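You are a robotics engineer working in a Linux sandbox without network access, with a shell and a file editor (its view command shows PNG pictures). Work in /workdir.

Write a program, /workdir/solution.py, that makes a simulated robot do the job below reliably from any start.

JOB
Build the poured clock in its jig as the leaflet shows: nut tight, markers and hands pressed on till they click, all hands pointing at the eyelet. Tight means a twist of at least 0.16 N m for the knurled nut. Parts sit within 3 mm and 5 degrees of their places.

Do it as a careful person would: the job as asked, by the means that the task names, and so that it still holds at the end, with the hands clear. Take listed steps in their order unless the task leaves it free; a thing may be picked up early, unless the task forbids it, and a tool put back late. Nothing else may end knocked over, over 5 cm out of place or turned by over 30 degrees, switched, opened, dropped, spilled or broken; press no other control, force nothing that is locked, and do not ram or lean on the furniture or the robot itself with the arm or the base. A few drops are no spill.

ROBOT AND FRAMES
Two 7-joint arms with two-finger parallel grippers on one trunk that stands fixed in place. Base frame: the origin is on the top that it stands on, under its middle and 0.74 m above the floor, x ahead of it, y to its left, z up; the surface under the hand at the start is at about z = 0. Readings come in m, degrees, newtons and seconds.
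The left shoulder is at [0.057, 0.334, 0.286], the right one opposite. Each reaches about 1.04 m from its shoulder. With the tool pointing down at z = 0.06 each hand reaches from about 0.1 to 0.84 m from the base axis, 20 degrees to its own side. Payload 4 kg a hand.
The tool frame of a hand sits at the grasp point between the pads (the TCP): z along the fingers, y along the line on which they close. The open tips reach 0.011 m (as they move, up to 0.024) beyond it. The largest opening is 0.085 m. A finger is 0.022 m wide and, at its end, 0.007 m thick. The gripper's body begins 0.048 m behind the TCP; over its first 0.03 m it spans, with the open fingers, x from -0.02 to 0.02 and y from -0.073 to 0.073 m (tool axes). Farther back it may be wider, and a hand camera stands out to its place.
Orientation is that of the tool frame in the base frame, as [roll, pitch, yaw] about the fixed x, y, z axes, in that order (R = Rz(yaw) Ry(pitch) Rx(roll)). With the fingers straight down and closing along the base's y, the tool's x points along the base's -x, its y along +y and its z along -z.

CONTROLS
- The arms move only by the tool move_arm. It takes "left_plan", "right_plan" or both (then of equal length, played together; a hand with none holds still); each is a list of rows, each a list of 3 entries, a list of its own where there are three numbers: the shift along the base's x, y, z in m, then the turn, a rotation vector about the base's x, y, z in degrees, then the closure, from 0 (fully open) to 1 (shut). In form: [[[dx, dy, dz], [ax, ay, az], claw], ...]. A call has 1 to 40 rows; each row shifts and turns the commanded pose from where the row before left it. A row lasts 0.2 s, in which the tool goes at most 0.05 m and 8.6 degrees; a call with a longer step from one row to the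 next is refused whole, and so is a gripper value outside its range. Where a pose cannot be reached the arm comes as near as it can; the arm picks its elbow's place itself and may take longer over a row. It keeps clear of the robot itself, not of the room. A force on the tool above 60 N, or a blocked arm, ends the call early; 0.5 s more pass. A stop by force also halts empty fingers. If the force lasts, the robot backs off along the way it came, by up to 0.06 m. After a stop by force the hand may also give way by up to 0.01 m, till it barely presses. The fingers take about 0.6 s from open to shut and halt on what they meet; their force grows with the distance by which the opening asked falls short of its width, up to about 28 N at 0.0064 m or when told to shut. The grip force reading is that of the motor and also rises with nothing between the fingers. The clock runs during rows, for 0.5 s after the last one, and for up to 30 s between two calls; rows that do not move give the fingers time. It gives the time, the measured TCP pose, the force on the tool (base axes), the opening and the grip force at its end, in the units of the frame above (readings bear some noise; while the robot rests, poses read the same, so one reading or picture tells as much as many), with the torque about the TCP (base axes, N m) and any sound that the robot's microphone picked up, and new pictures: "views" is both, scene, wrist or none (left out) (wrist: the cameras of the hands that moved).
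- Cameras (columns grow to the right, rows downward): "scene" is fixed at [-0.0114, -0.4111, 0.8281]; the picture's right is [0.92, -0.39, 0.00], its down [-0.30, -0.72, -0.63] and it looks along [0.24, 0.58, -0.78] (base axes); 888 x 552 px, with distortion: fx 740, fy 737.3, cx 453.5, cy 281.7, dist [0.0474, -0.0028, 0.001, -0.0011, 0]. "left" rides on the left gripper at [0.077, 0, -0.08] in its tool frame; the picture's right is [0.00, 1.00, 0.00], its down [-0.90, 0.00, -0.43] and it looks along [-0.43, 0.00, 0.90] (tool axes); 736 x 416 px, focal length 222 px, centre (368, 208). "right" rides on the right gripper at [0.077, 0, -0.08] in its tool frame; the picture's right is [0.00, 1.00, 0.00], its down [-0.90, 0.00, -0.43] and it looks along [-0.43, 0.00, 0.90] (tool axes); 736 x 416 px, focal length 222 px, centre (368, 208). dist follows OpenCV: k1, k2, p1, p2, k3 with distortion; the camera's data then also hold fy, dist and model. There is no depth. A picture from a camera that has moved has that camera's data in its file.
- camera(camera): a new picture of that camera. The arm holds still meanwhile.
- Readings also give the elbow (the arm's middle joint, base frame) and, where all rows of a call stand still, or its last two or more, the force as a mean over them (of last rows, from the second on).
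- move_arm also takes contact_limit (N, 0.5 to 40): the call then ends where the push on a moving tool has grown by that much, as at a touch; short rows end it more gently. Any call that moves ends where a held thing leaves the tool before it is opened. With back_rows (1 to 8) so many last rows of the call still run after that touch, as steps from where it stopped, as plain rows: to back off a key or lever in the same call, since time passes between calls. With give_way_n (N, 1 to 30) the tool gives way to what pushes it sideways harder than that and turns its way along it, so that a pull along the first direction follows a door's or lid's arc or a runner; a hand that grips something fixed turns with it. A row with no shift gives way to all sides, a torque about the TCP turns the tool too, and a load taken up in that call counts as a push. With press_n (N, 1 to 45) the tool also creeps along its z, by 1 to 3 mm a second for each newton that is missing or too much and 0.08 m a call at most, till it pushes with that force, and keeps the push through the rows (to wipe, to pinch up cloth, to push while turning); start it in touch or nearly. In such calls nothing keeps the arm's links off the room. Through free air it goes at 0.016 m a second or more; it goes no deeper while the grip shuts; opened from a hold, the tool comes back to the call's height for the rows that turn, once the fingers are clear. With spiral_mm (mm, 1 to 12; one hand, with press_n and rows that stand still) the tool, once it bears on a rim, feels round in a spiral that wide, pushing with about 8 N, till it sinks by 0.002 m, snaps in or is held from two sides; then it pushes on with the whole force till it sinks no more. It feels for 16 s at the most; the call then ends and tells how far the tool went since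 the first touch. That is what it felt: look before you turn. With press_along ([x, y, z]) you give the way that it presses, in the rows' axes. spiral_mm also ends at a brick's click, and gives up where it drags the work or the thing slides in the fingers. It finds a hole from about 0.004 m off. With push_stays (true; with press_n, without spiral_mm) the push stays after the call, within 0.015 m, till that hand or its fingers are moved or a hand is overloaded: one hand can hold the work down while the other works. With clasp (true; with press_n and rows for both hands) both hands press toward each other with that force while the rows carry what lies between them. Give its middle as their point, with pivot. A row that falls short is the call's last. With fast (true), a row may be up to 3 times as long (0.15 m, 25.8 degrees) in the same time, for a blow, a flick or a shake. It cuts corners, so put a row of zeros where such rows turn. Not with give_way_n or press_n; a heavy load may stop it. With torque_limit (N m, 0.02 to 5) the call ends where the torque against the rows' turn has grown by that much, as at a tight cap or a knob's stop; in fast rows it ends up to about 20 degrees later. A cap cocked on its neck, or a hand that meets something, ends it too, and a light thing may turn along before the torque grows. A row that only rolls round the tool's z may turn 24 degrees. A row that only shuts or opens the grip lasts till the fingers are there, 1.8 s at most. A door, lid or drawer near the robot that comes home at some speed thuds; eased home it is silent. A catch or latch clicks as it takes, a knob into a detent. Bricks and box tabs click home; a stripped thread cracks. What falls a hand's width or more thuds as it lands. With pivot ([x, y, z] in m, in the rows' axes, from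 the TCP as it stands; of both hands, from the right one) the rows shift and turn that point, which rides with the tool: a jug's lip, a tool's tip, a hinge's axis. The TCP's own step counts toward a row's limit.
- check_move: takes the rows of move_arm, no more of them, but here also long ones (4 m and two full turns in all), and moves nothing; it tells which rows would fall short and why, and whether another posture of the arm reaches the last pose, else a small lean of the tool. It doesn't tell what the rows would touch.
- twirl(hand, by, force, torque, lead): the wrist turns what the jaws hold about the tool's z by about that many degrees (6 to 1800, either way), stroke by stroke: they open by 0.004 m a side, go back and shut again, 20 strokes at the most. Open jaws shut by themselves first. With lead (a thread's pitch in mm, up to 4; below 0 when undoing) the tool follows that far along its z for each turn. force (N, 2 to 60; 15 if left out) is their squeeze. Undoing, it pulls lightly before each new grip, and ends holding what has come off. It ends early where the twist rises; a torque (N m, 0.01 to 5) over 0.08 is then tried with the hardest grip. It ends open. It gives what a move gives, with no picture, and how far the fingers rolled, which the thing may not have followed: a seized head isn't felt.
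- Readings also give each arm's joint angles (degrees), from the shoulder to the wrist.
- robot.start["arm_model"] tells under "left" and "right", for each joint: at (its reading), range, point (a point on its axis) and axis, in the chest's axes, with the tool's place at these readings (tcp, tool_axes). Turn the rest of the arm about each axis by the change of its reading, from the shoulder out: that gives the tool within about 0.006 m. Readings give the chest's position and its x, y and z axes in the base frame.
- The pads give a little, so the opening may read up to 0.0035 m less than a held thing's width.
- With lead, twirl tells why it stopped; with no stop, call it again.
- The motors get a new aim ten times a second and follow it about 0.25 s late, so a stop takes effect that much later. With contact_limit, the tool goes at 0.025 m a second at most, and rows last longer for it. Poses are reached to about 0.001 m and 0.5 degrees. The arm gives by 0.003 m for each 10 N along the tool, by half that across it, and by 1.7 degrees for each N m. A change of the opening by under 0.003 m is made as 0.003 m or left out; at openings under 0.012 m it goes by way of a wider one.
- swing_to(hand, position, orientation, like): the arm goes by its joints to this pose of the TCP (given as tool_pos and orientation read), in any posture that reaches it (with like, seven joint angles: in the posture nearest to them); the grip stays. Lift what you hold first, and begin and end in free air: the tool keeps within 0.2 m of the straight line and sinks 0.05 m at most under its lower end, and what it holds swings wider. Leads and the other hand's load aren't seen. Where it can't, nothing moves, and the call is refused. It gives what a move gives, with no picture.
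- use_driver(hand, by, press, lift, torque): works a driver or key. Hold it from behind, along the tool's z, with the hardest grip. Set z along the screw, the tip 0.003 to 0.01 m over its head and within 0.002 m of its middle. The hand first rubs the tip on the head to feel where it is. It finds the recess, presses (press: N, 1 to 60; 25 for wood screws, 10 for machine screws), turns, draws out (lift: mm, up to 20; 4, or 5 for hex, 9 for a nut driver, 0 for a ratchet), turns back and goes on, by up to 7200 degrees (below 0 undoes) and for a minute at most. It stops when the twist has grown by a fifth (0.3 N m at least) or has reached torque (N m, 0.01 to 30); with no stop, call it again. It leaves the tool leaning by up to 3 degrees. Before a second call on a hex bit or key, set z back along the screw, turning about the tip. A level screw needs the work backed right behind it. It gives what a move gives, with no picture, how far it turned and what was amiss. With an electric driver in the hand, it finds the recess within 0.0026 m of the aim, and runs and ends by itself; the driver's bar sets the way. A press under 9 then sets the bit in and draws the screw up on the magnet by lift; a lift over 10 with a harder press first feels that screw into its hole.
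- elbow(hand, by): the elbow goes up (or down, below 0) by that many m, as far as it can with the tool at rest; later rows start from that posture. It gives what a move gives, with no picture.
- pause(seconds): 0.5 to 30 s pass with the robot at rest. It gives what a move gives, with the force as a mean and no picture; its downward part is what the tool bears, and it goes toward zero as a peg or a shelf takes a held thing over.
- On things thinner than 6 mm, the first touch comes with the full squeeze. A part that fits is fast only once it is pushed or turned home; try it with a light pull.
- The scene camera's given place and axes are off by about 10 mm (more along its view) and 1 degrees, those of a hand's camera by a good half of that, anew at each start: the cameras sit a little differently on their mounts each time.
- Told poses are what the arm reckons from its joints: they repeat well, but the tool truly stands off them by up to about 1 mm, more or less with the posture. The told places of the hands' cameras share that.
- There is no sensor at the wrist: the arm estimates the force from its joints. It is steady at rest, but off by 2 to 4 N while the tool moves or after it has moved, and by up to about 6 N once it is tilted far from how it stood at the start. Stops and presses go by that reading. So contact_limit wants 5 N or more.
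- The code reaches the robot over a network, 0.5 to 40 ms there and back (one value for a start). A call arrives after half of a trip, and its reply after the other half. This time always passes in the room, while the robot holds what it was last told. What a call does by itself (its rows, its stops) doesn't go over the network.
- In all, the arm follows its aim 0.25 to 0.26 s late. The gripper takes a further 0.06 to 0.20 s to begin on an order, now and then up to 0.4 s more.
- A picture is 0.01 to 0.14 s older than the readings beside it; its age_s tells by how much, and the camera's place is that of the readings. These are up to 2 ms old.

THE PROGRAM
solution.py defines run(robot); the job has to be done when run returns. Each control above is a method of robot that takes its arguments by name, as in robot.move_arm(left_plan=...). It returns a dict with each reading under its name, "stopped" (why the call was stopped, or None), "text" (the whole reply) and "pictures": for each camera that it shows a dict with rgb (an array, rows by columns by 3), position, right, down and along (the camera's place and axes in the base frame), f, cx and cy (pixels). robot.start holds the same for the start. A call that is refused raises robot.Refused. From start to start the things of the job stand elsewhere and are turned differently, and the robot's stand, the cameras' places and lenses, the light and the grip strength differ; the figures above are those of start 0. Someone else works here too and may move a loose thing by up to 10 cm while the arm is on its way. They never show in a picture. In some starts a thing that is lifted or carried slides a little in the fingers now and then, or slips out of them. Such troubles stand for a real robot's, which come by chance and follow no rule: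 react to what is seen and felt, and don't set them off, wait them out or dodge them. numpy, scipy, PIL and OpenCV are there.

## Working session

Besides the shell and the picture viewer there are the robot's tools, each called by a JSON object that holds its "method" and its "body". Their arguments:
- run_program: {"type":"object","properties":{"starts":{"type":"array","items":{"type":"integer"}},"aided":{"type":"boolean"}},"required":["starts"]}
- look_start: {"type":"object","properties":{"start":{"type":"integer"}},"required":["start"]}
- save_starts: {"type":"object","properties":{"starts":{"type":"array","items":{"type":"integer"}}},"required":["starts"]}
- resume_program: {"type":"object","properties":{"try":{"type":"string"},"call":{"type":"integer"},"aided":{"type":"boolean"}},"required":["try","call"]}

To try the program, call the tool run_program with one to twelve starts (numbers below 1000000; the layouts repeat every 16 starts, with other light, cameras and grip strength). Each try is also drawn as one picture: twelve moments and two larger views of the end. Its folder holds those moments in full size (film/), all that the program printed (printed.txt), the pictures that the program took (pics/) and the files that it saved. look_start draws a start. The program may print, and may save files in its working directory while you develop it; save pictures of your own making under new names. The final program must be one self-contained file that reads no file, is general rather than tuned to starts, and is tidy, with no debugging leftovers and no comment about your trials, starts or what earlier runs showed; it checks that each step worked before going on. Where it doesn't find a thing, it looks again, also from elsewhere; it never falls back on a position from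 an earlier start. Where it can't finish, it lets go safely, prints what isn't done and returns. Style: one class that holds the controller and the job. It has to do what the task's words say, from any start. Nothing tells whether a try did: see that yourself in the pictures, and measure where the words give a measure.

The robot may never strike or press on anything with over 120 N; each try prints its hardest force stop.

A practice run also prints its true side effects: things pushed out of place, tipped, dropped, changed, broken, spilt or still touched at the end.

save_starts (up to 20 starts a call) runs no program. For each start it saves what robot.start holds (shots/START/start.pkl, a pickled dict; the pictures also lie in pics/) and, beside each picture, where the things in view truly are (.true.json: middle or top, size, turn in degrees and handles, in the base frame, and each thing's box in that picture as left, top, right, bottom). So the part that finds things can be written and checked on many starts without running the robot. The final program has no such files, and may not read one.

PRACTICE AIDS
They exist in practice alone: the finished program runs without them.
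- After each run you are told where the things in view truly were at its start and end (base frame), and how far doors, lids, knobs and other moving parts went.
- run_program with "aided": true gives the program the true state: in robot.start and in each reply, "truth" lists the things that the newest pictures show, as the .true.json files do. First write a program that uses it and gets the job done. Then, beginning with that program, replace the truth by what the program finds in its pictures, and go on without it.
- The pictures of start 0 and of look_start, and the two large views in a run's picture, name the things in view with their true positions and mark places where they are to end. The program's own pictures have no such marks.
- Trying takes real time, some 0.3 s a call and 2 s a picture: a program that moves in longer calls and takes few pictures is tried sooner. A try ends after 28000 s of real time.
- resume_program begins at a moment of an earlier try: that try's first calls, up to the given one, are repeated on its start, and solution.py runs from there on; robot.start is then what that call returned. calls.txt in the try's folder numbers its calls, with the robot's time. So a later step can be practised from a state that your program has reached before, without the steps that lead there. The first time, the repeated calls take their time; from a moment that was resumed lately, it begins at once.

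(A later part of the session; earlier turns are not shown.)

```bash
cd /workdir && cat src/c_shapes.py src/d_find.py src/e_grasps.py
```

```text
# ---------------------------------------------------------------- the kit's parts as shapes

def circle(radius, at=(0, 0), count=None):
    angles = np.linspace(0, 2 * np.pi, count or int(np.clip(radius * 3, 12, 90)), endpoint=False)
    return np.c_[np.cos(angles), np.sin(angles)] * radius + at


def square(half):
    return np.array([(half, half), (-half, half), (-half, -half), (half, -half)], float)


def raised(points, z):
    return np.c_[points, np.full(len(points), z)]


def contour(corners, z, spacing=None):
    """Points, tangents and lengths round a level loop: at its corners, or spaced along its sides."""
    corners = raised(corners, z)
    sides = np.roll(corners, -1, 0) - corners
    if spacing is None:
        return np.c_[corners, unit(sides + np.roll(sides, 1, 0)), np.linalg.norm(sides, axis=1)]
    return np.vstack([stroke(corner, corner + side, spacing) for corner, side in zip(corners, sides)])


def stroke(start, end, spacing):
    length = np.linalg.norm(end - start)
    count = int(np.ceil(length / spacing))
    along = (np.arange(count)[:, None] + 0.5) / count
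    return np.c_[start + along * (end - start), np.tile([*(end - start) / length, length / count], (count, 1))]


def solid(corners, low, high, spacing=None):
    """An upright convex body; without a spacing it is round, and its sides show only as an outline."""
    corners = np.array(corners, float)
    normals = raised(unit((np.roll(corners, -1, 0) - corners)[:, ::-1] * [1, -1]), 0)
    planes = np.vstack([np.c_[normals, (normals[:, :2] * corners).sum(1)], [0, 0, 1, high], [0, 0, -1, -low]])
    rims = [contour(corners, z, spacing) for z in ((low, high) if high - low > 2 else (high,))]
    return SimpleNamespace(corners=corners, low=low, high=high, planes=planes, rims=np.vstack(rims))


def outline(part, eye):
    """The edges of a part that show from the eye, all in the part's own frame."""
    edges = part.lines + [body.rims for body in part.solids]
    for body in part.solids:
        facing = body.planes[:-2, :3] @ eye > body.planes[:-2, 3]
        if body.high - body.low > 4:
            edges += [stroke(np.r_[corner, body.low + 0.5], np.r_[corner, body.high - 0.5], 2)
                      for corner in body.corners[facing != np.roll(facing, 1)]]
    edges = np.vstack(edges)
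    for body in part.solids:
        outside = edges[:, :3] @ body.planes[:, :3].T - body.planes[:, 3] + 0.05
        rate = (eye - edges[:, :3]) @ body.planes[:, :3].T + 1e-9
        enter = np.where(rate < 0, -outside / rate, 0).max(1)
        leave = np.where(rate > 0, -outside / rate, 1).min(1)
        edges = edges[np.maximum(enter, 0) > leave]
    return edges


def cue(tint, height, radius, rings=()):
    """What gives a part away from afar: a patch of a tint, or circles, at a height over its foot."""
    return SimpleNamespace(tint=tint, height=height, radius=radius, rings=rings)


def kit_part(name, solids, lines=(), tint=None, paint=(), middle=0.0, repeat=0, **facts):
    """A part: its bodies and lines, points that show its tint, and the turn after which it looks the same."""
    return SimpleNamespace(name=name, solids=solids, lines=list(lines), tint=tint, paint=np.array(paint, float),
                           middle=middle * UP, repeat=repeat, **facts)


def washer(name, radius, thickness, tint, seat, tips):
    return kit_part(name, [solid(circle(radius), 0, thickness)], [contour(circle(BORE), thickness)], tint,
                    raised(circle((radius + BORE) / 2, count=8), thickness), kind="washer", top=thickness,
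                    cue=cue(tint, thickness, radius, (radius, BORE)), width=2 * radius, rests=(16.0,), seat=seat,
                    tips=tips)


def marker(name, radius, peg, tint, paint):
    return kit_part(name, [solid(circle(radius), 5, 15), solid(circle(peg), 0, 5)], [], tint, paint, 10.0,
                    kind="marker", top=15.0, cue=cue(tint, 11, radius), width=2 * radius, peg=2 * peg,
                    rests=(0.0, TRAY_TOP - 5), seat=48.0, tips=7.5)


def clock_hand(name, hub, bore, top, blade, length, tint, seat):
    taper = length - 2.5 * blade
    shape = [(hub - 1, -blade), (taper, -blade), (length, -0.5), (length, 0.5), (taper, blade), (hub - 1, blade)]
    paint = [(x, 0, top - 1) for x in (-0.7 * hub, 0.7 * hub, 0.4 * length, 0.7 * length)]
    return kit_part(name, [solid(circle(hub), 0, top), solid(shape, 3.5, 5, 2.5)],
                    [contour(circle(bore), top)] if bore else [], tint, paint, repeat=360, kind="hand", top=top,
                    cue=cue(tint, top, hub, (hub, bore) if bore else (hub,)), width=2 * hub, rests=(14.0,), seat=seat,
                    tips=0.5)


def jig_wall(start, span):
    arc = np.array([toward(angle)[:2] for angle in np.arange(start, start + span + 1, 15)])
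    return np.vstack([81 * arc, 68 * arc[::-1]])


BORE = 5.15
EYELET = 50.0
JIG_BASE = 10.0
TRAY_TOP = 14.0
PEG_GRIP = 3.3
HOURS = [74 * toward(-30 * hour) for hour in range(12)]

JIG = kit_part("jig", [], [contour(jig_wall(start, 150), 46, 7) for start in (-75, 105)]
               + [contour(square(half), 34, 5) for half in (28.7, 34)],
               repeat=180, kind="jig", top=46.0, cue=cue(None, 46, 81, (68, 81)), rests=(0.0,))
JIG_BULK = kit_part("jig", [solid(square(82), 0, JIG_BASE), solid(square(34), 10, 34), solid(circle(3, (EYELET, 0)), 10, 58)]
                    + [solid(jig_wall(start, 15), 10, 46) for start in [*range(-75, 75, 15), *range(105, 255, 15)]])
MOVEMENT = kit_part("movement", [solid(square(27.5), 0, 16, 3), solid(circle(5), 16, 36.5),
                                 solid(circle(3.5), 36.5, 44), solid(circle(2), 44, 55)], [], "black",
                    raised(square(18), 16), repeat=90, kind="movement", top=16.0, cue=cue("brass", 27, 6), width=56.0,
                    rests=(0.0,), seat=28.0, tips=8.0)
FACE = kit_part("face", [solid(circle(90), 0, 6)],
                [contour(circle(5.1), 6), contour(circle(3.5, (EYELET, 0)), 6), contour(circle(6.2, (EYELET, 0)), 6)]
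                + [contour(circle(3.8 if hour % 3 else 4.8, place[:2]), 6) for hour, place in enumerate(HOURS)],
                repeat=360, kind="face", top=6.0, cue=cue(None, 6, 90, (90,)), width=180.0, rests=(45.0,), seat=47.0)
RUBBER = washer("rubber washer", 13.6, 3.0, "black", 44.0, -1.5)
STEEL = washer("steel washer", 11.8, 1.6, "plain", 53.0, -2.0)
NUT = washer("nut", 11.2, 8.0, "brass", 54.6, 1.2)
LARGE = marker("large marker", 7.7, 3.3, "brass", raised(circle(6, count=8), 7))
SMALL = marker("small marker", 6.0, 2.5, "white", np.outer((6, 10, 14), UP))
HOUR_HAND = clock_hand("hour hand", 8.1, 3.5, 5.8, 4.6, 50.0, "black", 65.0)
MINUTE_HAND = clock_hand("minute hand", 7.1, 2.1, 5.8, 3.5, 66.0, "white", 71.0)
SECOND_HAND = clock_hand("second hand", 5.1, 0, 7.8, 1.2, 72.0, "red", 77.0)


def resting_poses(part, levels, place):
    """How a part may rest with its middle over a place: upright on each level, a marker also toppled."""
    turns = np.arange(0, part.repeat, 3 if part is FACE else 6) if part.repeat else [0]
    poses = [frame(UP * level, rot("z", turn)) for level in levels for turn in turns]
    for level in (level for level in levels if part.kind == "marker" and level not in part.rests[1:]):
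        poses.append(frame(UP * (level + 15), rot("y", 180)))
        poses += [frame(UP * (level + height), rot("z", turn) @ rot("y", tilt)) @ frame(-part.middle)
                  for tilt, height in ((90, part.width / 2), (45, (part.width / 2 + 5) * 0.707))
                  for turn in range(0, 360, 20)]
    return [shifted(pose, place * [1, 1, 0]) for pose in poses]


# ---------------------------------------------------------------- finding parts in pictures

def grid_over(low, high, cell):
    xs, ys = (np.arange(a, b, cell) for a, b in zip(low, high))
    return np.stack(np.meshgrid(xs, ys, [0.0], indexing="ij"), -1)[:, :, 0]


def laid_flat(view, image, grid):
    """What an image of the view shows at the points of a level grid."""
    steps = np.array([grid[0, 1] - grid[0, 0], grid[1, 0] - grid[0, 0], grid[0, 0] - view.pose[:3, 3]])
    lens = np.array([[view.f, 0, view.centre[0]], [0, view.f, view.centre[1]], [0, 0, 1]])
    return cv2.warpPerspective(image, lens @ (steps @ view.pose[:3, :3]).T, grid.shape[1::-1],
                               flags=cv2.WARP_INVERSE_MAP | cv2.INTER_LINEAR)


def from_above(views, grid, read):
    """The mean over the views of what they show on a level grid; near views count most."""
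    total, weights = 0, np.float32(1e-3)
    for view in views:
        weight = cv2.erode(laid_flat(view, layer(view, "worth"), grid), np.ones((3, 3)))[..., None]
        total = total + np.atleast_3d(read(view)) * weight
        weights = weights + weight
    return total / weights


def likely_places(views, part, level, low, high, count):
    """Where the views agree on the part's cue, the likeliest place first."""
    cue = part.cue
    cell = 3.0 if cue.radius > 40 else 1.5
    grid = grid_over(low, high, cell) + UP * (level + cue.height)
    across = grid_over(*np.outer([-1, 1], [1, 1]) * (np.ceil(cue.radius * 1.8 / cell) + [[0], [0.5]]) * cell, cell)
    radius, angle = np.linalg.norm(across, axis=2), np.arctan2(across[..., 0], across[..., 1])

    def match(image, kernel, scale):
        return cv2.filter2D(image, -1, kernel / scale.sum(), borderType=cv2.BORDER_CONSTANT)

    score = 1.0
    if cue.tint:
        tint = from_above(views, grid, lambda view: laid_flat(view, layer(view, cue.tint), grid))[..., 0]
        inner, outer = radius < cue.radius * 0.9, abs(radius / cue.radius - 1.55) < 0.25
        score = match(tint, inner, inner) - (0 if cue.rings else 0.8 * match(tint, outer, outer))
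    if cue.rings:
        field = from_above(views, grid, lambda view: edge_field(laid_flat(view, view.rgb, grid), 0.6))
        band = sum(np.exp(-((radius - ring) / cell) ** 2) for ring in cue.rings)
        score = score * np.maximum(0, sum(match(field[..., i], band * wave(2 * angle), band)
                                          for i, wave in enumerate((np.cos, np.sin))))
    peaks = np.argwhere((score == ndimage.maximum_filter(score, int(2 * cue.radius / cell) | 1)) & (score > 0.06))
    peaks = sorted(map(tuple, peaks), key=lambda peak: -score[peak])[:count]
    return [(score[peak], grid[peak] * [1, 1, 0]) for peak in peaks]


def best_views(views, place, count):
    """The views that show a place best, from sides that differ."""
    worth = np.array([sample(layer(view, "worth"), project(view, place + raised(square(8), 0))).min() for view in views])
    sides = unit(np.array([view.pose[:3, 3] for view in views]) - place)
    worth[worth < 0.15 * worth.max()] = 0
    chosen = []
    while len(chosen) < count and worth.any():
        chosen.append(views[worth.argmax()])
        worth *= np.minimum(1, np.linalg.norm(sides - sides[worth.argmax()], axis=1) / 0.8)
    return chosen


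def projected_edges(view, part, pose):
    """A part's visible edge points, and their pixel places, normals and lengths in the view."""
    edges = outline(part, apply(np.linalg.inv(pose), view.pose[:3, 3]))
    pixels = project(view, apply(pose, edges[:, :3]))
    along = project(view, apply(pose, edges[:, :3] + 0.1 * edges[:, 3:6])) - pixels
    seen = sample(view.clear, pixels) > 0.9
    lengths = np.linalg.norm(along, axis=1) * 10 * edges[:, 6]
    return edges[seen, :3], pixels[seen], unit(along[seen, ::-1] * [1, -1]), lengths[seen]


def best_shift(views, part, pose, shifts):
    """Tries a pose at each shift: edges found count for it, edges missing against it."""
    total = np.zeros(len(shifts))
    for view in views:
        points, _, normals, lengths = projected_edges(view, part, pose)
        field = sample(layer(view, "edges"), project(view, apply(pose, points) + shifts[:, None]))
        doubled = np.c_[normals[:, 0] ** 2 - normals[:, 1] ** 2, 2 * normals.prod(1)]
        total += ((field * doubled).sum(2) - 0.3) @ lengths
    return total.max(), shifted(pose, shifts[total.argmax()])


def nearest_edges(view, pixels, normals, reach):
    """How far along its normal each pixel's edge lies, and how sure that edge is."""
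    steps = np.arange(-reach - 1, reach + 1.01, 0.25)
    line = pixels[:, None] + normals[:, None] * steps[:, None]
    profile = sum(sample(view.rgb, line + side * normals[:, None, ::-1] * [1, -1], cv2.INTER_CUBIC)
                  for side in (-0.7, 0, 0.7)) / 3
    slope, steps = np.linalg.norm(profile[:, 4:] - profile[:, :-4], axis=2), steps[3:-3]
    before, here, after = slope[:, :-2], slope[:, 1:-1], slope[:, 2:]
    worth = (here >= after) * (here > before) * np.sqrt(here) * np.exp(-(steps / reach) ** 2)
    best = np.arange(len(pixels)), worth.argmax(1)
    bend = np.minimum(before[best] - 2 * here[best] + after[best], -1e-6)
    offsets = steps[best[1]] + np.clip(0.125 * (before[best] - after[best]) / bend, -0.25, 0.25)
    return offsets, ramp(here[best], 4, 18) * (worth.max(1) > 0)


def refine(views, part, pose, loose=(3, 3, 0.01, 0.01, 0.01, 5), axes=np.eye(3), wide=()):
    """Draws a pose onto the edges in the views; loose says how far it may be off along and about the axes."""
    start, total = pose, np.zeros(6)
    pivot = frame(apply(pose, part.middle), axes)
    for reach in (*wide, 2.5, 1.5, 1, 1):
        rows = []
        for view in views:
            points, pixels, normals, lengths = projected_edges(view, part, pose)
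            points = apply(pose, points)
            lever = np.radians(points - apply(pose, part.middle))
            motions = [*axes.T, *(np.cross(axis, lever) for axis in axes.T)]
            rates = [((project(view, points + 0.01 * motion) - pixels) * normals).sum(1) * 100 for motion in motions]
            rows.append(np.column_stack([*nearest_edges(view, pixels, normals, reach), lengths, *rates]))
        rows = np.vstack(rows)
        offsets, sure, lengths, rates = rows[:, 0], rows[:, 1], rows[:, 2], rows[:, 3:]
        prior, change = 1 / np.square(loose), np.zeros(6)
        for _ in range(8):
            weights = sure / (1 + ((offsets - rates @ change) / (0.35 * reach)) ** 2) ** 2
            change = np.linalg.solve((rates.T * weights) @ rates + np.diag(prior),
                                     (rates.T * weights) @ offsets - prior * total)
        total += change
        pose = pivot @ nudge(total) @ np.linalg.inv(pivot) @ start
    hits = sure * np.exp(-((offsets - rates @ change) / 0.7) ** 2)
    tint = share_of(views, part.tint, apply(pose, part.paint)) if part.tint else 1.0
    return SimpleNamespace(part=part, pose=pose, views=views, gain=(hits - 0.35) @ lengths / len(views),
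                           quality=hits @ lengths / (lengths.sum() + 1) * ramp(tint, 0.1, 0.45))


def place_of(thing):
    return apply(thing.pose, thing.part.middle)


def share_of(views, tint, points):
    """How much of the points shows a tint, from 0 to 1."""
    seen, tints = (np.array([sample(image(view), project(view, points)) for view in views])
                   for image in (lambda view: view.clear, lambda view: layer(view, tint)))
    return float((tints * seen).sum() / (seen.sum() + 0.01))


def identify(views, part, poses, span=3.75, **freedom):
    """The pose, among those given and their level shifts, that best explains the views."""
    shifts = grid_over([-span] * 2, [span + 0.1] * 2, 1.25).reshape(-1, 3)
    stances = {}
    for pose in poses:
        stances.setdefault(tuple(pose[2, 2:].round(1)), []).append(best_shift(views, part, pose, shifts))
    likely = [pose for tried in stances.values() for _, pose in sorted(tried, key=lambda item: -item[0])[:3]]
    return max((refine(views, part, pose, **freedom) for pose in likely), key=lambda found: found.gain)


def search(views, part, levels, low, high, known, count, **freedom):
    """The best sightings of a part within the bounds, on the bench or on top of the known things."""
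    floors = heights_of(known)
    claimed = ndimage.maximum_filter(floors, 5)

    def may_rest(level, place):
        if look_up(floors, place) > 0:
            return abs(look_up(floors, place) - level) < 1
        return look_up(claimed, place) < level + 1 and (level in part.rests or level <= TRAY_TOP)

    places = [(score, place, level) for level in levels
              for score, place in likely_places(views, part, level, low, high, count + 30) if may_rest(level, place)]
    sightings, tried = [], []
    for score, place, level in sorted(places, key=lambda item: -item[0]):
        near = best_views(views, place + UP * (level + part.top), 4 if part.kind == "marker" else 3)
        if near and len(tried) < count + 3 * len(levels) and all(apart(place, other) > 10 for other in tried):
            tried.append(place)
            alike = [other for other in levels if abs(other - level) < 20 and may_rest(other, place)]
            found = identify(near, part, resting_poses(part, alike, place), **freedom)
            if part.kind == "marker" and not look_up(floors, place):
                on_table = place_of(found)[2] < 12
                ground = raised(circle(part.width / 2 + 9, place[:2]), 0 if on_table else TRAY_TOP)
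                found.quality *= ramp(share_of(near, "table" if on_table else "wood", ground), 0.2, 0.75)
            sightings.append((found.quality * (1 + score), found))
    return [found for _, found in sorted(sightings, key=lambda item: -item[0]) if found.quality > SURE][:count]


# ---------------------------------------------------------------- free room

def footprints(views):
    """Where something stands on the bench: no two views see the bare table through a spot just above it."""
    grid = grid_over(BENCH_LOW, BENCH_HIGH, BENCH_CELL) + 9 * UP
    through = sum(laid_flat(view, layer(view, "table") * (layer(view, "worth") > 0.03), grid) for view in views)
    return ndimage.binary_opening(ndimage.binary_closing(through < 1.3, iterations=2), iterations=2)


def heights_of(things):
    """A map of the bench that tells how high these things stand."""
    heights = np.zeros(np.ceil((BENCH_HIGH - BENCH_LOW) / BENCH_CELL).astype(int), np.float32)
    bodies = [apply(thing.pose, np.vstack([raised(body.corners, body.low), raised(body.corners, body.high)]))
              for thing in things for body in thing.part.solids]
    for corners in sorted(bodies, key=lambda corners: corners[:, 2].max()):
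        cells = np.round((corners[:, :2] - BENCH_LOW) / BENCH_CELL).astype(np.int32)
        cv2.fillConvexPoly(heights, cv2.convexHull(cells[:, ::-1].copy()), corners[:, 2].max())
    return heights


def look_up(chart, points):
    cells = np.round((points[..., :2] - BENCH_LOW) / BENCH_CELL).astype(int)
    return chart[tuple(np.moveaxis(np.clip(cells, 0, np.array(chart.shape[:2]) - 1), -1, 0))]


def with_margins(heights):
    return np.dstack([cv2.dilate(heights, cv2.getStructuringElement(cv2.MORPH_ELLIPSE, (size, size)))
                      for size in (1, 3, 5, 9)])


@lru_cache
def hand_points(opening):
    """Points all over the fingers, the gripper, its camera and the wrist, in the tool frame."""
    points = [block[0] + x * (block[4] - block[0]) + np.array([1 - y, y, 0, 0]) @ (block[:4] - block[0]) * (1 - z)
              + np.array([0, 0, 1 - y, y]) @ (block[:4] - block[0]) * z
              for block in gripper_boxes(opening) for x in np.linspace(0, 1, 5) for y in (0, 0.5, 1)
              for z in (0, 0.15, 0.4, 1)]
    return np.vstack([points, raised(square(20) + [77, 0], -65)]
                     + [raised(circle(50, count=12), z) for z in (-110, -170, -230)])


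def crowding(room, pose, opening):
    """A cost for how near a hand comes to what stands round it; room holds the heights with their margins."""
    points = apply(pose, hand_points(round(opening)))
    inside = look_up(room, points) > points[:, 2:]
    return float(np.sqrt(inside.sum(0)) @ [3, 0.8, 0.25, 0.08])


# ---------------------------------------------------------------- ways to take hold

def grips_for(thing, rack_heading):
    """Each way to take a thing: its use (mount it, pass it on, or only move it), a cost, a pose and a width."""
    part, pose = thing.part, thing.pose
    if part.kind == "marker":
        return standing_marker_grips(thing) if abs(pose[2, 2]) > 0.9 else toppled_marker_grips(thing)
    racked = abs(pose[2, 3] - part.rests[0]) < 1.5
    if part.repeat:
        headings = bearing(pose[:3, 0]) + np.arange(0, 360, min(part.repeat, 180))
    else:
        headings = rack_heading + np.arange(0, 360, 180 if racked else 20)
    point = apply(pose, UP * (part.tips if racked else max(part.tips, 0.3)))
    return [("mount", 0, grip_pose(point, heading, part.width), part.width) for heading in headings]


def standing_marker_grips(thing):
    part, upright = thing.part, thing.pose[2, 2] > 0
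    use, height, width = ("mount", part.tips, part.width) if upright else ("pass", PEG_GRIP, part.peg)
    point, low = apply(thing.pose, UP * height), place_of(thing) - UP * (4 if upright else 2.5)
    grips = []
    for heading in range(0, 360, 15):
        grips += [(use, abs(inset - 11) / 10, grip_pose(point, heading, width, 0, inset), width) for inset in (11, 5, 17)]
        grips += [("move", 4 - lean / 30, grip_pose(low, heading, part.width, lean, inset), part.width)
                  for lean, inset in ((-20, 7), (-35, 3))]
    return grips


def toppled_marker_grips(thing):
    """A toppled marker lies on its head's side, or is propped on its peg."""
    part, along, middle = thing.part, bearing(thing.pose[:3, 2]), place_of(thing)
    grips = []
    for roll in (0, -8, 8):
        rolled = frame(middle, rot("z", along) @ rot("x", roll) @ rot("z", -along)) @ frame(-middle)
        low = (2.3 if roll else 4) * UP
        if thing.pose[2, 2] < 0.3:
            point = apply(thing.pose, UP * PEG_GRIP) - low
            grips.append(("pass", abs(roll) / 8, rolled @ grip_pose(point, along, part.peg, 0, 0), part.peg))
        grips += [("move", 4 + abs(roll) / 8 - lean / 30 + abs(inset - 11) / 20,
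                   rolled @ grip_pose(middle - low, along + turn, part.width, lean, inset), part.width)
                  for turn in (0, 180) for lean, inset in ((0, 11), (0, 3), (0, 19), (-25, 4))]
    if thing.pose[2, 2] > 0.3:
        return grips + [("mount", 1, thing.pose @ grip_pose(UP * part.tips, 0, part.width, 0, 6), part.width)]
    return grips + [("move", 4.5 - lean / 30 + abs(inset - 11) / 20,
                     grip_pose(apply(thing.pose, UP * 7.5) - 4 * UP, along + turn, 15, lean, inset), 15)
                    for turn in (90, 270) for lean, inset in ((0, 11), (0, 4), (0, 18), (-25, 4))]


def cradle(angle, flips, squeeze):
    """Both hands' poses in the face's frame, their open fingers' edges against its rim from either side."""
    reach = 11 + np.sqrt((FACE.width / 2) ** 2 - (CRADLE_OPENING / 2) ** 2) - squeeze
    return {hand: grip_pose(SIDE[hand] * reach * toward(angle) - 8 * UP, angle + flip, CRADLE_OPENING)
            for hand, flip in zip(HANDS, flips)}


def on_the_table(thing):
    """The thing's pose with its middle over the origin and its lowest point on the table."""
    lowest = min(apply(thing.pose, body.rims[:, :3])[:, 2].min() for body in thing.part.solids)
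    return shifted(thing.pose, -np.r_[place_of(thing)[:2], lowest])
```

```bash
cd /workdir && sed -n 1,330p src/f_robot.py
```

```text
# ---------------------------------------------------------------- the robot and its job

CRADLE_OPENING = 50.0
STROKE = 150.0
NUT_TORQUE = 0.2  # N m
STIFFNESS = 2.1  # of an arm along its tool, in N per mm
PARKING = {"left": (330, 480, 260), "right": (380, -480, 260)}
SURVEY = {  # the camera's place, then the tool's heading and lean
    "left": [(330, 340, 250, 45, 0), (330, 90, 250, 15, 0), (300, -50, 220, 90, 20), (300, 130, 250, 100, -20),
             (260, 0, 250, 170, 0), (400, 130, 220, 180, -15), (330, 230, 250, 180, 15), (300, 60, 230, 235, 0),
             (350, 340, 250, 250, 0)],
    "right": [(330, -270, 250, -40, 0), (330, -20, 250, -15, 0), (300, -50, 220, -90, 20), (320, -320, 250, -100, 0),
              (330, -400, 250, -180, 0), (400, -130, 220, -180, -15), (240, -190, 260, -170, 15),
              (240, 40, 250, -180, 0), (300, -100, 240, -235, -20), (320, -370, 250, -250, 0)]}
KIT = [(FACE, 1), (MOVEMENT, 1), (NUT, 1), (RUBBER, 1), (STEEL, 1), (HOUR_HAND, 1), (MINUTE_HAND, 1), (SECOND_HAND, 1),
       (LARGE, 4), (SMALL, 8)]


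class ClockBuilder:
    """Finds the kit with the hands' cameras and builds the clock. A mishap raises RuntimeError and is tried again."""

    def __init__(self, robot):
        self.robot = robot
        self.state = robot.start
        chest = np.array(robot.start["chest position"]) * 1000
        self.arms = {hand: arm_from(robot.start["arm_model"][hand], chest) for hand in HANDS}
        self.cameras = {hand: SimpleNamespace(mount=np.eye(4), offset=np.zeros(3), grey=np.full(3, 128.0))
                        for hand in HANDS}
        self.aim = {hand: self.pose(hand) for hand in HANDS}
        self.opening = {hand: FULL_OPENING for hand in HANDS}
        self.load = {hand: None for hand in HANDS}
        self.clicked = False
        self.loose, self.built, self.failed = [], [], []
        self.jig = self.anchor = self.clock = self.clutter = self.leaflet = self.rack_heading = None

    # ------------------------------------------------------------ moving

    def pose(self, hand):
        """The measured tool pose, in the frame that both arms share."""
        position = np.array(self.state[hand + "_tool_pos"]) * 1000 - self.cameras[hand].offset
        return frame(position, Rotation.from_euler("xyz", self.state[hand + "_orientation"], degrees=True).as_matrix())

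    def width(self, hand):
        return self.state[hand + "_grip_width"] * 1000

    def plans(self, paths):
        return {hand + "_plan": [[((b[:3, 3] - a[:3, 3]) / 1000).tolist(),
                                  Rotation.from_matrix(b[:3, :3] @ a[:3, :3].T).as_rotvec(degrees=True).tolist(),
                                  1 - self.opening[hand] / FULL_OPENING]
                                 for a, b in zip([self.aim[hand]] + poses, poses)] for hand, poses in paths.items()}

    def follow(self, paths, **options):
        """Takes the hands through their poses, a row each; tells whether they got to the end."""
        for first in range(0, max(map(len, paths.values())), 40):
            pieces = {hand: poses[first:first + 40] for hand, poses in paths.items()}
            self.state = self.robot.move_arm(**self.plans(pieces), **options)
            self.clicked |= any(line.startswith("heard") and "snap" in line for line in self.state["text"].split("\n"))
            for hand, piece in pieces.items():
                self.aim[hand] = self.pose(hand) if self.state["stopped"] or "press_n" in options else piece[-1]
            if self.state["stopped"]:
                return False
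        return True

    def move(self, hand, goal, step=20.0, **options):
        return self.follow({hand: between(self.aim[hand], goal, step)}, **options)

    def set_grip(self, hand, opening):
        self.opening[hand] = opening
        self.follow({hand: [self.aim[hand]]})

    def reachable(self, paths):
        sparse = {hand: poses[::-int(np.ceil(len(poses) / 40))][::-1] for hand, poses in paths.items()}
        return "fall short" not in self.robot.check_move(**self.plans(sparse))["text"]

    def spins(self, hand, goal):
        """Both ways to turn to the goal's heading, first the one that leaves the wrist most room."""
        arm, start = self.arms[hand], self.aim[hand]
        first, last = (bearing(wrist_of(arm, pose)) for pose in (start, goal))
        short = wrap(heading_of(goal) - heading_of(start))
        roll = self.state[hand + "_joint angles"][6] * arm.signs[6] + wrap(last - first)
        return sorted((short, short - np.copysign(360, short)), key=lambda spin: abs(roll - spin) + 0.3 * abs(spin))

    def route(self, hand, goal, spin):
        """Up, across and down to the goal, keeping the wrist out of the dead zone round the shoulder."""
        arm, start = self.arms[hand], self.aim[hand]
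        if apart(start[:3, 3], goal[:3, 3]) < 12 and abs(spin) < 20:
            return between(start, goal, 30, spin) + [goal]
        first, last = (within_reach(arm, at_height(pose, max(pose[2, 3], TRAVEL_Z))) for pose in (start, goal))
        nearest = min(np.hypot(*wrist_of(arm, pose)[:2]) for pose in (first, last))
        path = between(start, first, 40, least=0)
        for pose in between(first, last, 36, spin):
            path += between((path or [start])[-1], within_reach(arm, pose, nearest), 48, least=0)
        return path + between(last, goal, 30, least=0) + [goal]

    def travel(self, hand, goal, beyond=None):
        """Goes to a pose in free air if a way there, and on to the pose beyond, is in reach."""
        for spin in self.spins(hand, goal):
            path = self.route(hand, goal, spin)
            if self.reachable({hand: path + ([] if beyond is None else between(goal, beyond, 30))}):
                self.arrive(hand, self.follow({hand: path}))
                return True
        return False

    def swing(self, hand, goal):
        """Goes to a pose by the joints, for when the present posture has no way there."""
        start, high = (within_reach(self.arms[hand], at_height(pose, max(pose[2, 3], 220)), 300)
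                       for pose in (self.aim[hand], goal))
        self.move(hand, start, 40)
        for _, joints in postures(self.arms[hand], high)[:3]:
            try:
                self.state = self.robot.swing_to(
                    hand=hand, position=((high[:3, 3] + self.cameras[hand].offset) / 1000).tolist(), like=joints.tolist(),
                    orientation=Rotation.from_matrix(high[:3, :3]).as_euler("xyz", degrees=True).tolist())
            except self.robot.Refused:
                continue
            self.aim[hand] = self.pose(hand)
            return True
        return False

    def arrive(self, hand, undisturbed):
        """After a move in free air: trims the aim toward where the tool is, and checks the hand's load."""
        gap = self.pose(hand)[:3, 3] - self.aim[hand][:3, 3]
        self.aim[hand] = self.pose(hand) if np.linalg.norm(gap) > 3 else blend(self.aim[hand], self.pose(hand), 0.4)
        if self.load[hand] and not self.holds(hand):
            raise RuntimeError(f"the {self.load[hand].part.name} left the fingers")
        if not undisturbed:
            raise RuntimeError(f"the {hand} arm was stopped on its way")

    def holds(self, hand):
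        return abs(self.width(hand) - self.load[hand].width) < 3.5

    def option(self, hand, pose, lift, opening, room=None, cost=0.0, **facts):
        """A pose to work at, the pose to come from, and a cost for posture, crowding and the way there."""
        hover = backed(pose, lift)
        found = postures(self.arms[hand], pose)
        cost += found[0][0] if found else np.inf
        if found and room is not None:
            cost += crowding(room, pose, opening)
        cost += abs(wrap(heading_of(pose) - heading_of(self.aim[hand]))) / 300 + self.parked(hand)
        return SimpleNamespace(hand=hand, pose=pose, hover=hover, opening=opening, cost=cost, **facts)

    def go_over_best(self, options, alone=True):
        """Brings a hand over the cheapest option that it can work, and returns that option."""
        options = sorted((option for option in options if option.cost < np.inf), key=lambda option: option.cost)
        options = [option for option in options[:10] if option.cost < options[0].cost + 6]
        options = sorted(options, key=lambda option: option.hand != options[0].hand)
        for by_joints in (False, True):
            for option in options[:3] if by_joints else options:
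                if alone:
                    self.park(OTHER[option.hand])
                if not self.load[option.hand]:
                    self.opening[option.hand] = option.opening
                if (not by_joints or self.swing(option.hand, option.hover)) \
                        and self.travel(option.hand, option.hover, option.pose):
                    return option
        raise RuntimeError("a place is out of reach")

    def parked(self, hand):
        return apart(self.aim[hand][:3, 3], PARKING[hand]) < 20

    def park(self, hand):
        if not self.parked(hand):
            self.go_over_best([self.option(hand, frame(PARKING[hand], tool_axes(heading)), 0, FULL_OPENING)
                               for heading in range(0, 360, 30)], alone=False)

    def feel_down(self, hand, goal, limit=6.0):
        """Goes on along the tool to just past the goal, or till it meets that force; tells how far short it ends."""
        self.move(hand, backed(goal, -limit / 3), 2.5, contact_limit=limit)
        return float((goal[:3, 3] - self.pose(hand)[:3, 3]) @ goal[:3, 2])

    def back_off(self, hand, by=60.0):
        start = self.aim[hand]
        path = between(start, backed(start, 10), 5) + between(backed(start, 10), backed(start, by), 25)
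        self.arrive(hand, self.follow({hand: path}))

    # ------------------------------------------------------------ looking

    def look(self, hand):
        picture = self.robot.camera(camera=hand)["pictures"][hand]
        camera = self.cameras[hand]
        return view_from(picture, camera, shifted(self.pose(hand), camera.offset), self.width(hand))

    def survey(self, hand):
        """Pictures of the hand's side of the bench from all round."""
        self.park(OTHER[hand])
        self.opening[hand] = FULL_OPENING
        views = []
        for *place, heading, lean in SURVEY[hand]:
            pose = frame(place, tool_axes(heading, lean)) @ frame([-77, 0, 80])
            if self.travel(hand, pose) or (self.swing(hand, pose) and self.travel(hand, pose)):
                views.append(self.look(hand))
        return views

    def look_round(self, place, hands=HANDS, height=140.0):
        """Pictures of a place from up to four sides, by the hand that has it easiest."""
        room = self.room() if self.jig else None

        def options(hand, heading):
            return [self.option(hand, backed(frame(place * [1, 1, 0], tool_axes(heading + turn, lean)), height), 0,
                                FULL_OPENING, room, abs(turn) / 50 + abs(lean) / 15)
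                    for turn in (0, -20, 20) for lean in (0, -18, -35)]

        sides = {hand: [options(hand, bearing(self.arms[hand].shoulder - place) + turn) for turn in (-120, -40, 40, 120)]
                 for hand in hands}
        hand = min(hands, key=lambda hand: sum(min(8, *(option.cost for option in side)) for side in sides[hand]))
        roll = self.state[hand + "_joint angles"][6] * self.arms[hand].signs[6]
        views = []
        for side in sides[hand][::1 if roll > 0 else -1]:
            with suppress(RuntimeError):
                self.go_over_best(side)
                views.append(self.look(hand))
        return views

    def calibrate(self, hand, views):
        """Measures a hand's camera from its views, keeping what is known of the arm's offset."""
        offset = self.cameras[hand].offset
        self.cameras[hand] = measure_camera(views)
        self.cameras[hand].offset = offset
        for view in views:
            corrected(view, self.cameras[hand])

    def take_bearings(self):
        """Measures both cameras, ties both arms to the jig and finds the kit."""
        views, jig = [], None
        for hand in ("right", "left"):
            seen = self.survey(hand)
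            if jig is None:
                self.calibrate(hand, seen)
                sightings = search(seen, JIG, [0], BENCH_LOW, BENCH_HIGH, [], 1)
                if not sightings:
                    raise RuntimeError("the jig was not found")
                jig = sightings[0]
            close = self.look_round(place_of(jig), [hand], 150)
            self.calibrate(hand, seen + close)
            found = identify(close, JIG, [jig.pose, shifted(jig.pose, 2 * UP)], loose=(3, 3, 3, 0.01, 0.01, 5))
            if hand == "right":
                ways = [at_height(turned(found.pose, turn), 0) for turn in (0, 180)]
                jig.pose = max(ways, key=lambda pose: share_of(close, "plain", apply(pose, [[EYELET, 0, 56]])))
            offset = place_of(found) - place_of(jig)
            self.cameras[hand].offset += offset
            self.aim[hand] = shifted(self.aim[hand], -offset)
            views += [corrected(view, self.cameras[hand]) for view in seen + close]
        self.jig, self.anchor, self.clock = jig, jig, jig.pose
        self.built = [SimpleNamespace(part=JIG_BULK, pose=jig.pose)]
        spots = np.vstack([camera.spots for camera in self.cameras.values()])
        tall = spots[(spots[:, 2] > 60) & (spots[:, 0] > place_of(jig)[0] + 100)]
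        self.leaflet = np.median(tall[:, 0] - LEAFLET_SLOPE * tall[:, 2]) if len(tall) else BENCH_HIGH[0]
        self.take_stock(views)

    def take_stock(self, views):
        """Finds the loose parts, and maps what else stands on the bench."""
        self.loose = []
        for part, count in KIT:
            self.loose += search(views, part, part.rests, BENCH_LOW, (self.leaflet - 10, BENCH_HIGH[1]),
                                 self.built + self.loose, count)
        self.clutter = footprints(views) & (ndimage.maximum_filter(heights_of(
            [thing for thing in self.loose if thing.part.kind in ("marker", "movement")]), 3) == 0)
        racked = [place_of(thing) for thing in self.loose if thing.part.kind == "washer"]
        self.rack_heading = bearing(racked[0] - racked[1]) + 90 if len(racked) > 1 else 0.0

    def room(self, thing=None, ahead=False):
        """How high things stand round a loose thing; ahead counts the face as already in the jig."""
        others = [other for other in self.loose + self.built if other is not thing]
        if ahead:
            others.append(SimpleNamespace(part=FACE, pose=at_height(self.clock, FACE.seat)))
        heights = heights_of(others)
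        if thing is None or on_the_table(thing)[2, 3] > thing.pose[2, 3] - 4:
            heights = np.maximum(heights, CLUTTER_HEIGHT * self.clutter)
        ahead_of_leaflet = BENCH_LOW[0] + BENCH_CELL * np.arange(len(heights)) - self.leaflet + 15
        return with_margins(np.maximum(heights, ahead_of_leaflet[:, None] / LEAFLET_SLOPE).astype(np.float32))

    def seek(self, part, near=None):
        """Looks for a part that is not where it was: round its last place, then over the whole bench."""
        known = self.loose + self.built
        levels = {0.0, *part.rests}
        if part.width < 30:
            levels |= {JIG_BASE, TRAY_TOP, *(thing.pose[2, 3] + FACE.top for thing in known if thing.part is FACE)}
        high = np.array([self.leaflet - 10, BENCH_HIGH[1]])

        def close_look(place):
            found = search(self.look_round(place), part, sorted(levels), np.maximum(place[:2] - 130, BENCH_LOW),
                           np.minimum(place[:2] + 130, high), known, 1)
            return [thing for thing in found if thing.quality > CERTAIN]

        found = [] if near is None else close_look(near)
        if not found:
            hints = search(self.survey("left") + self.survey("right"), part, sorted(levels), BENCH_LOW, high, known, 3)
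            found = next(filter(None, (close_look(place_of(hint)) for hint in hints)), hints[:1])
        if not found:
            raise RuntimeError(f"a {part.name} was not found")
        self.loose += found
        return found[0]

    def forget(self, thing):
        self.loose = [other for other in self.loose if other is not thing]

    def confirm(self, thing, view):
        """The thing as a close view shows it, or None if it is not there as believed."""
        seen = identify([view], thing.part, [thing.pose])
        if seen.quality < SURE or apart(place_of(seen), place_of(thing)) > 4:
            return None
        if thing.part.kind == "marker":
            views = [view] + thing.views[:2]
            rival = identify(views, thing.part, resting_poses(thing.part, thing.part.rests, place_of(seen)))
            differs = rival.pose[:3, 2] @ seen.pose[:3, 2] < 0.8 or abs(rival.pose[2, 3] - seen.pose[2, 3]) > 4
            if differs and rival.gain > refine(views, thing.part, seen.pose).gain + 3:
                return None
        return seen

    def load_seen(self, hand, view):
        """The held part as the hand's camera shows it."""
        tool, load = self.pose(hand), self.load[hand]
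        shifts = np.outer(np.arange(-8, 8.1, 0.5), tool[:3, 0])
        turns = np.arange(-12, 13, 2) if load.part.kind == "hand" else [0]
        _, pose = max((best_shift([view], load.part, turned(tool @ load.grip, turn), shifts) for turn in turns),
                      key=lambda item: item[0])
        return refine([view], load.part, pose, (3, 0.1, 0.01, 0.01, 0.01, 3), tool[:3, :3])

    # ------------------------------------------------------------ handling

    def grasps(self, thing, ahead=False):
        """Every way for either hand to take a thing; ways that went wrong before cost more."""
        room, slack = self.room(thing, ahead), 20 if thing.part is MOVEMENT else 9

        def bad_luck(pose):
            return sum(3 for failed in self.failed
                       if apart(failed[:3, 3], pose[:3, 3]) < 20 and abs(failed[:3, 1] @ pose[:3, 1]) > 0.9)
```

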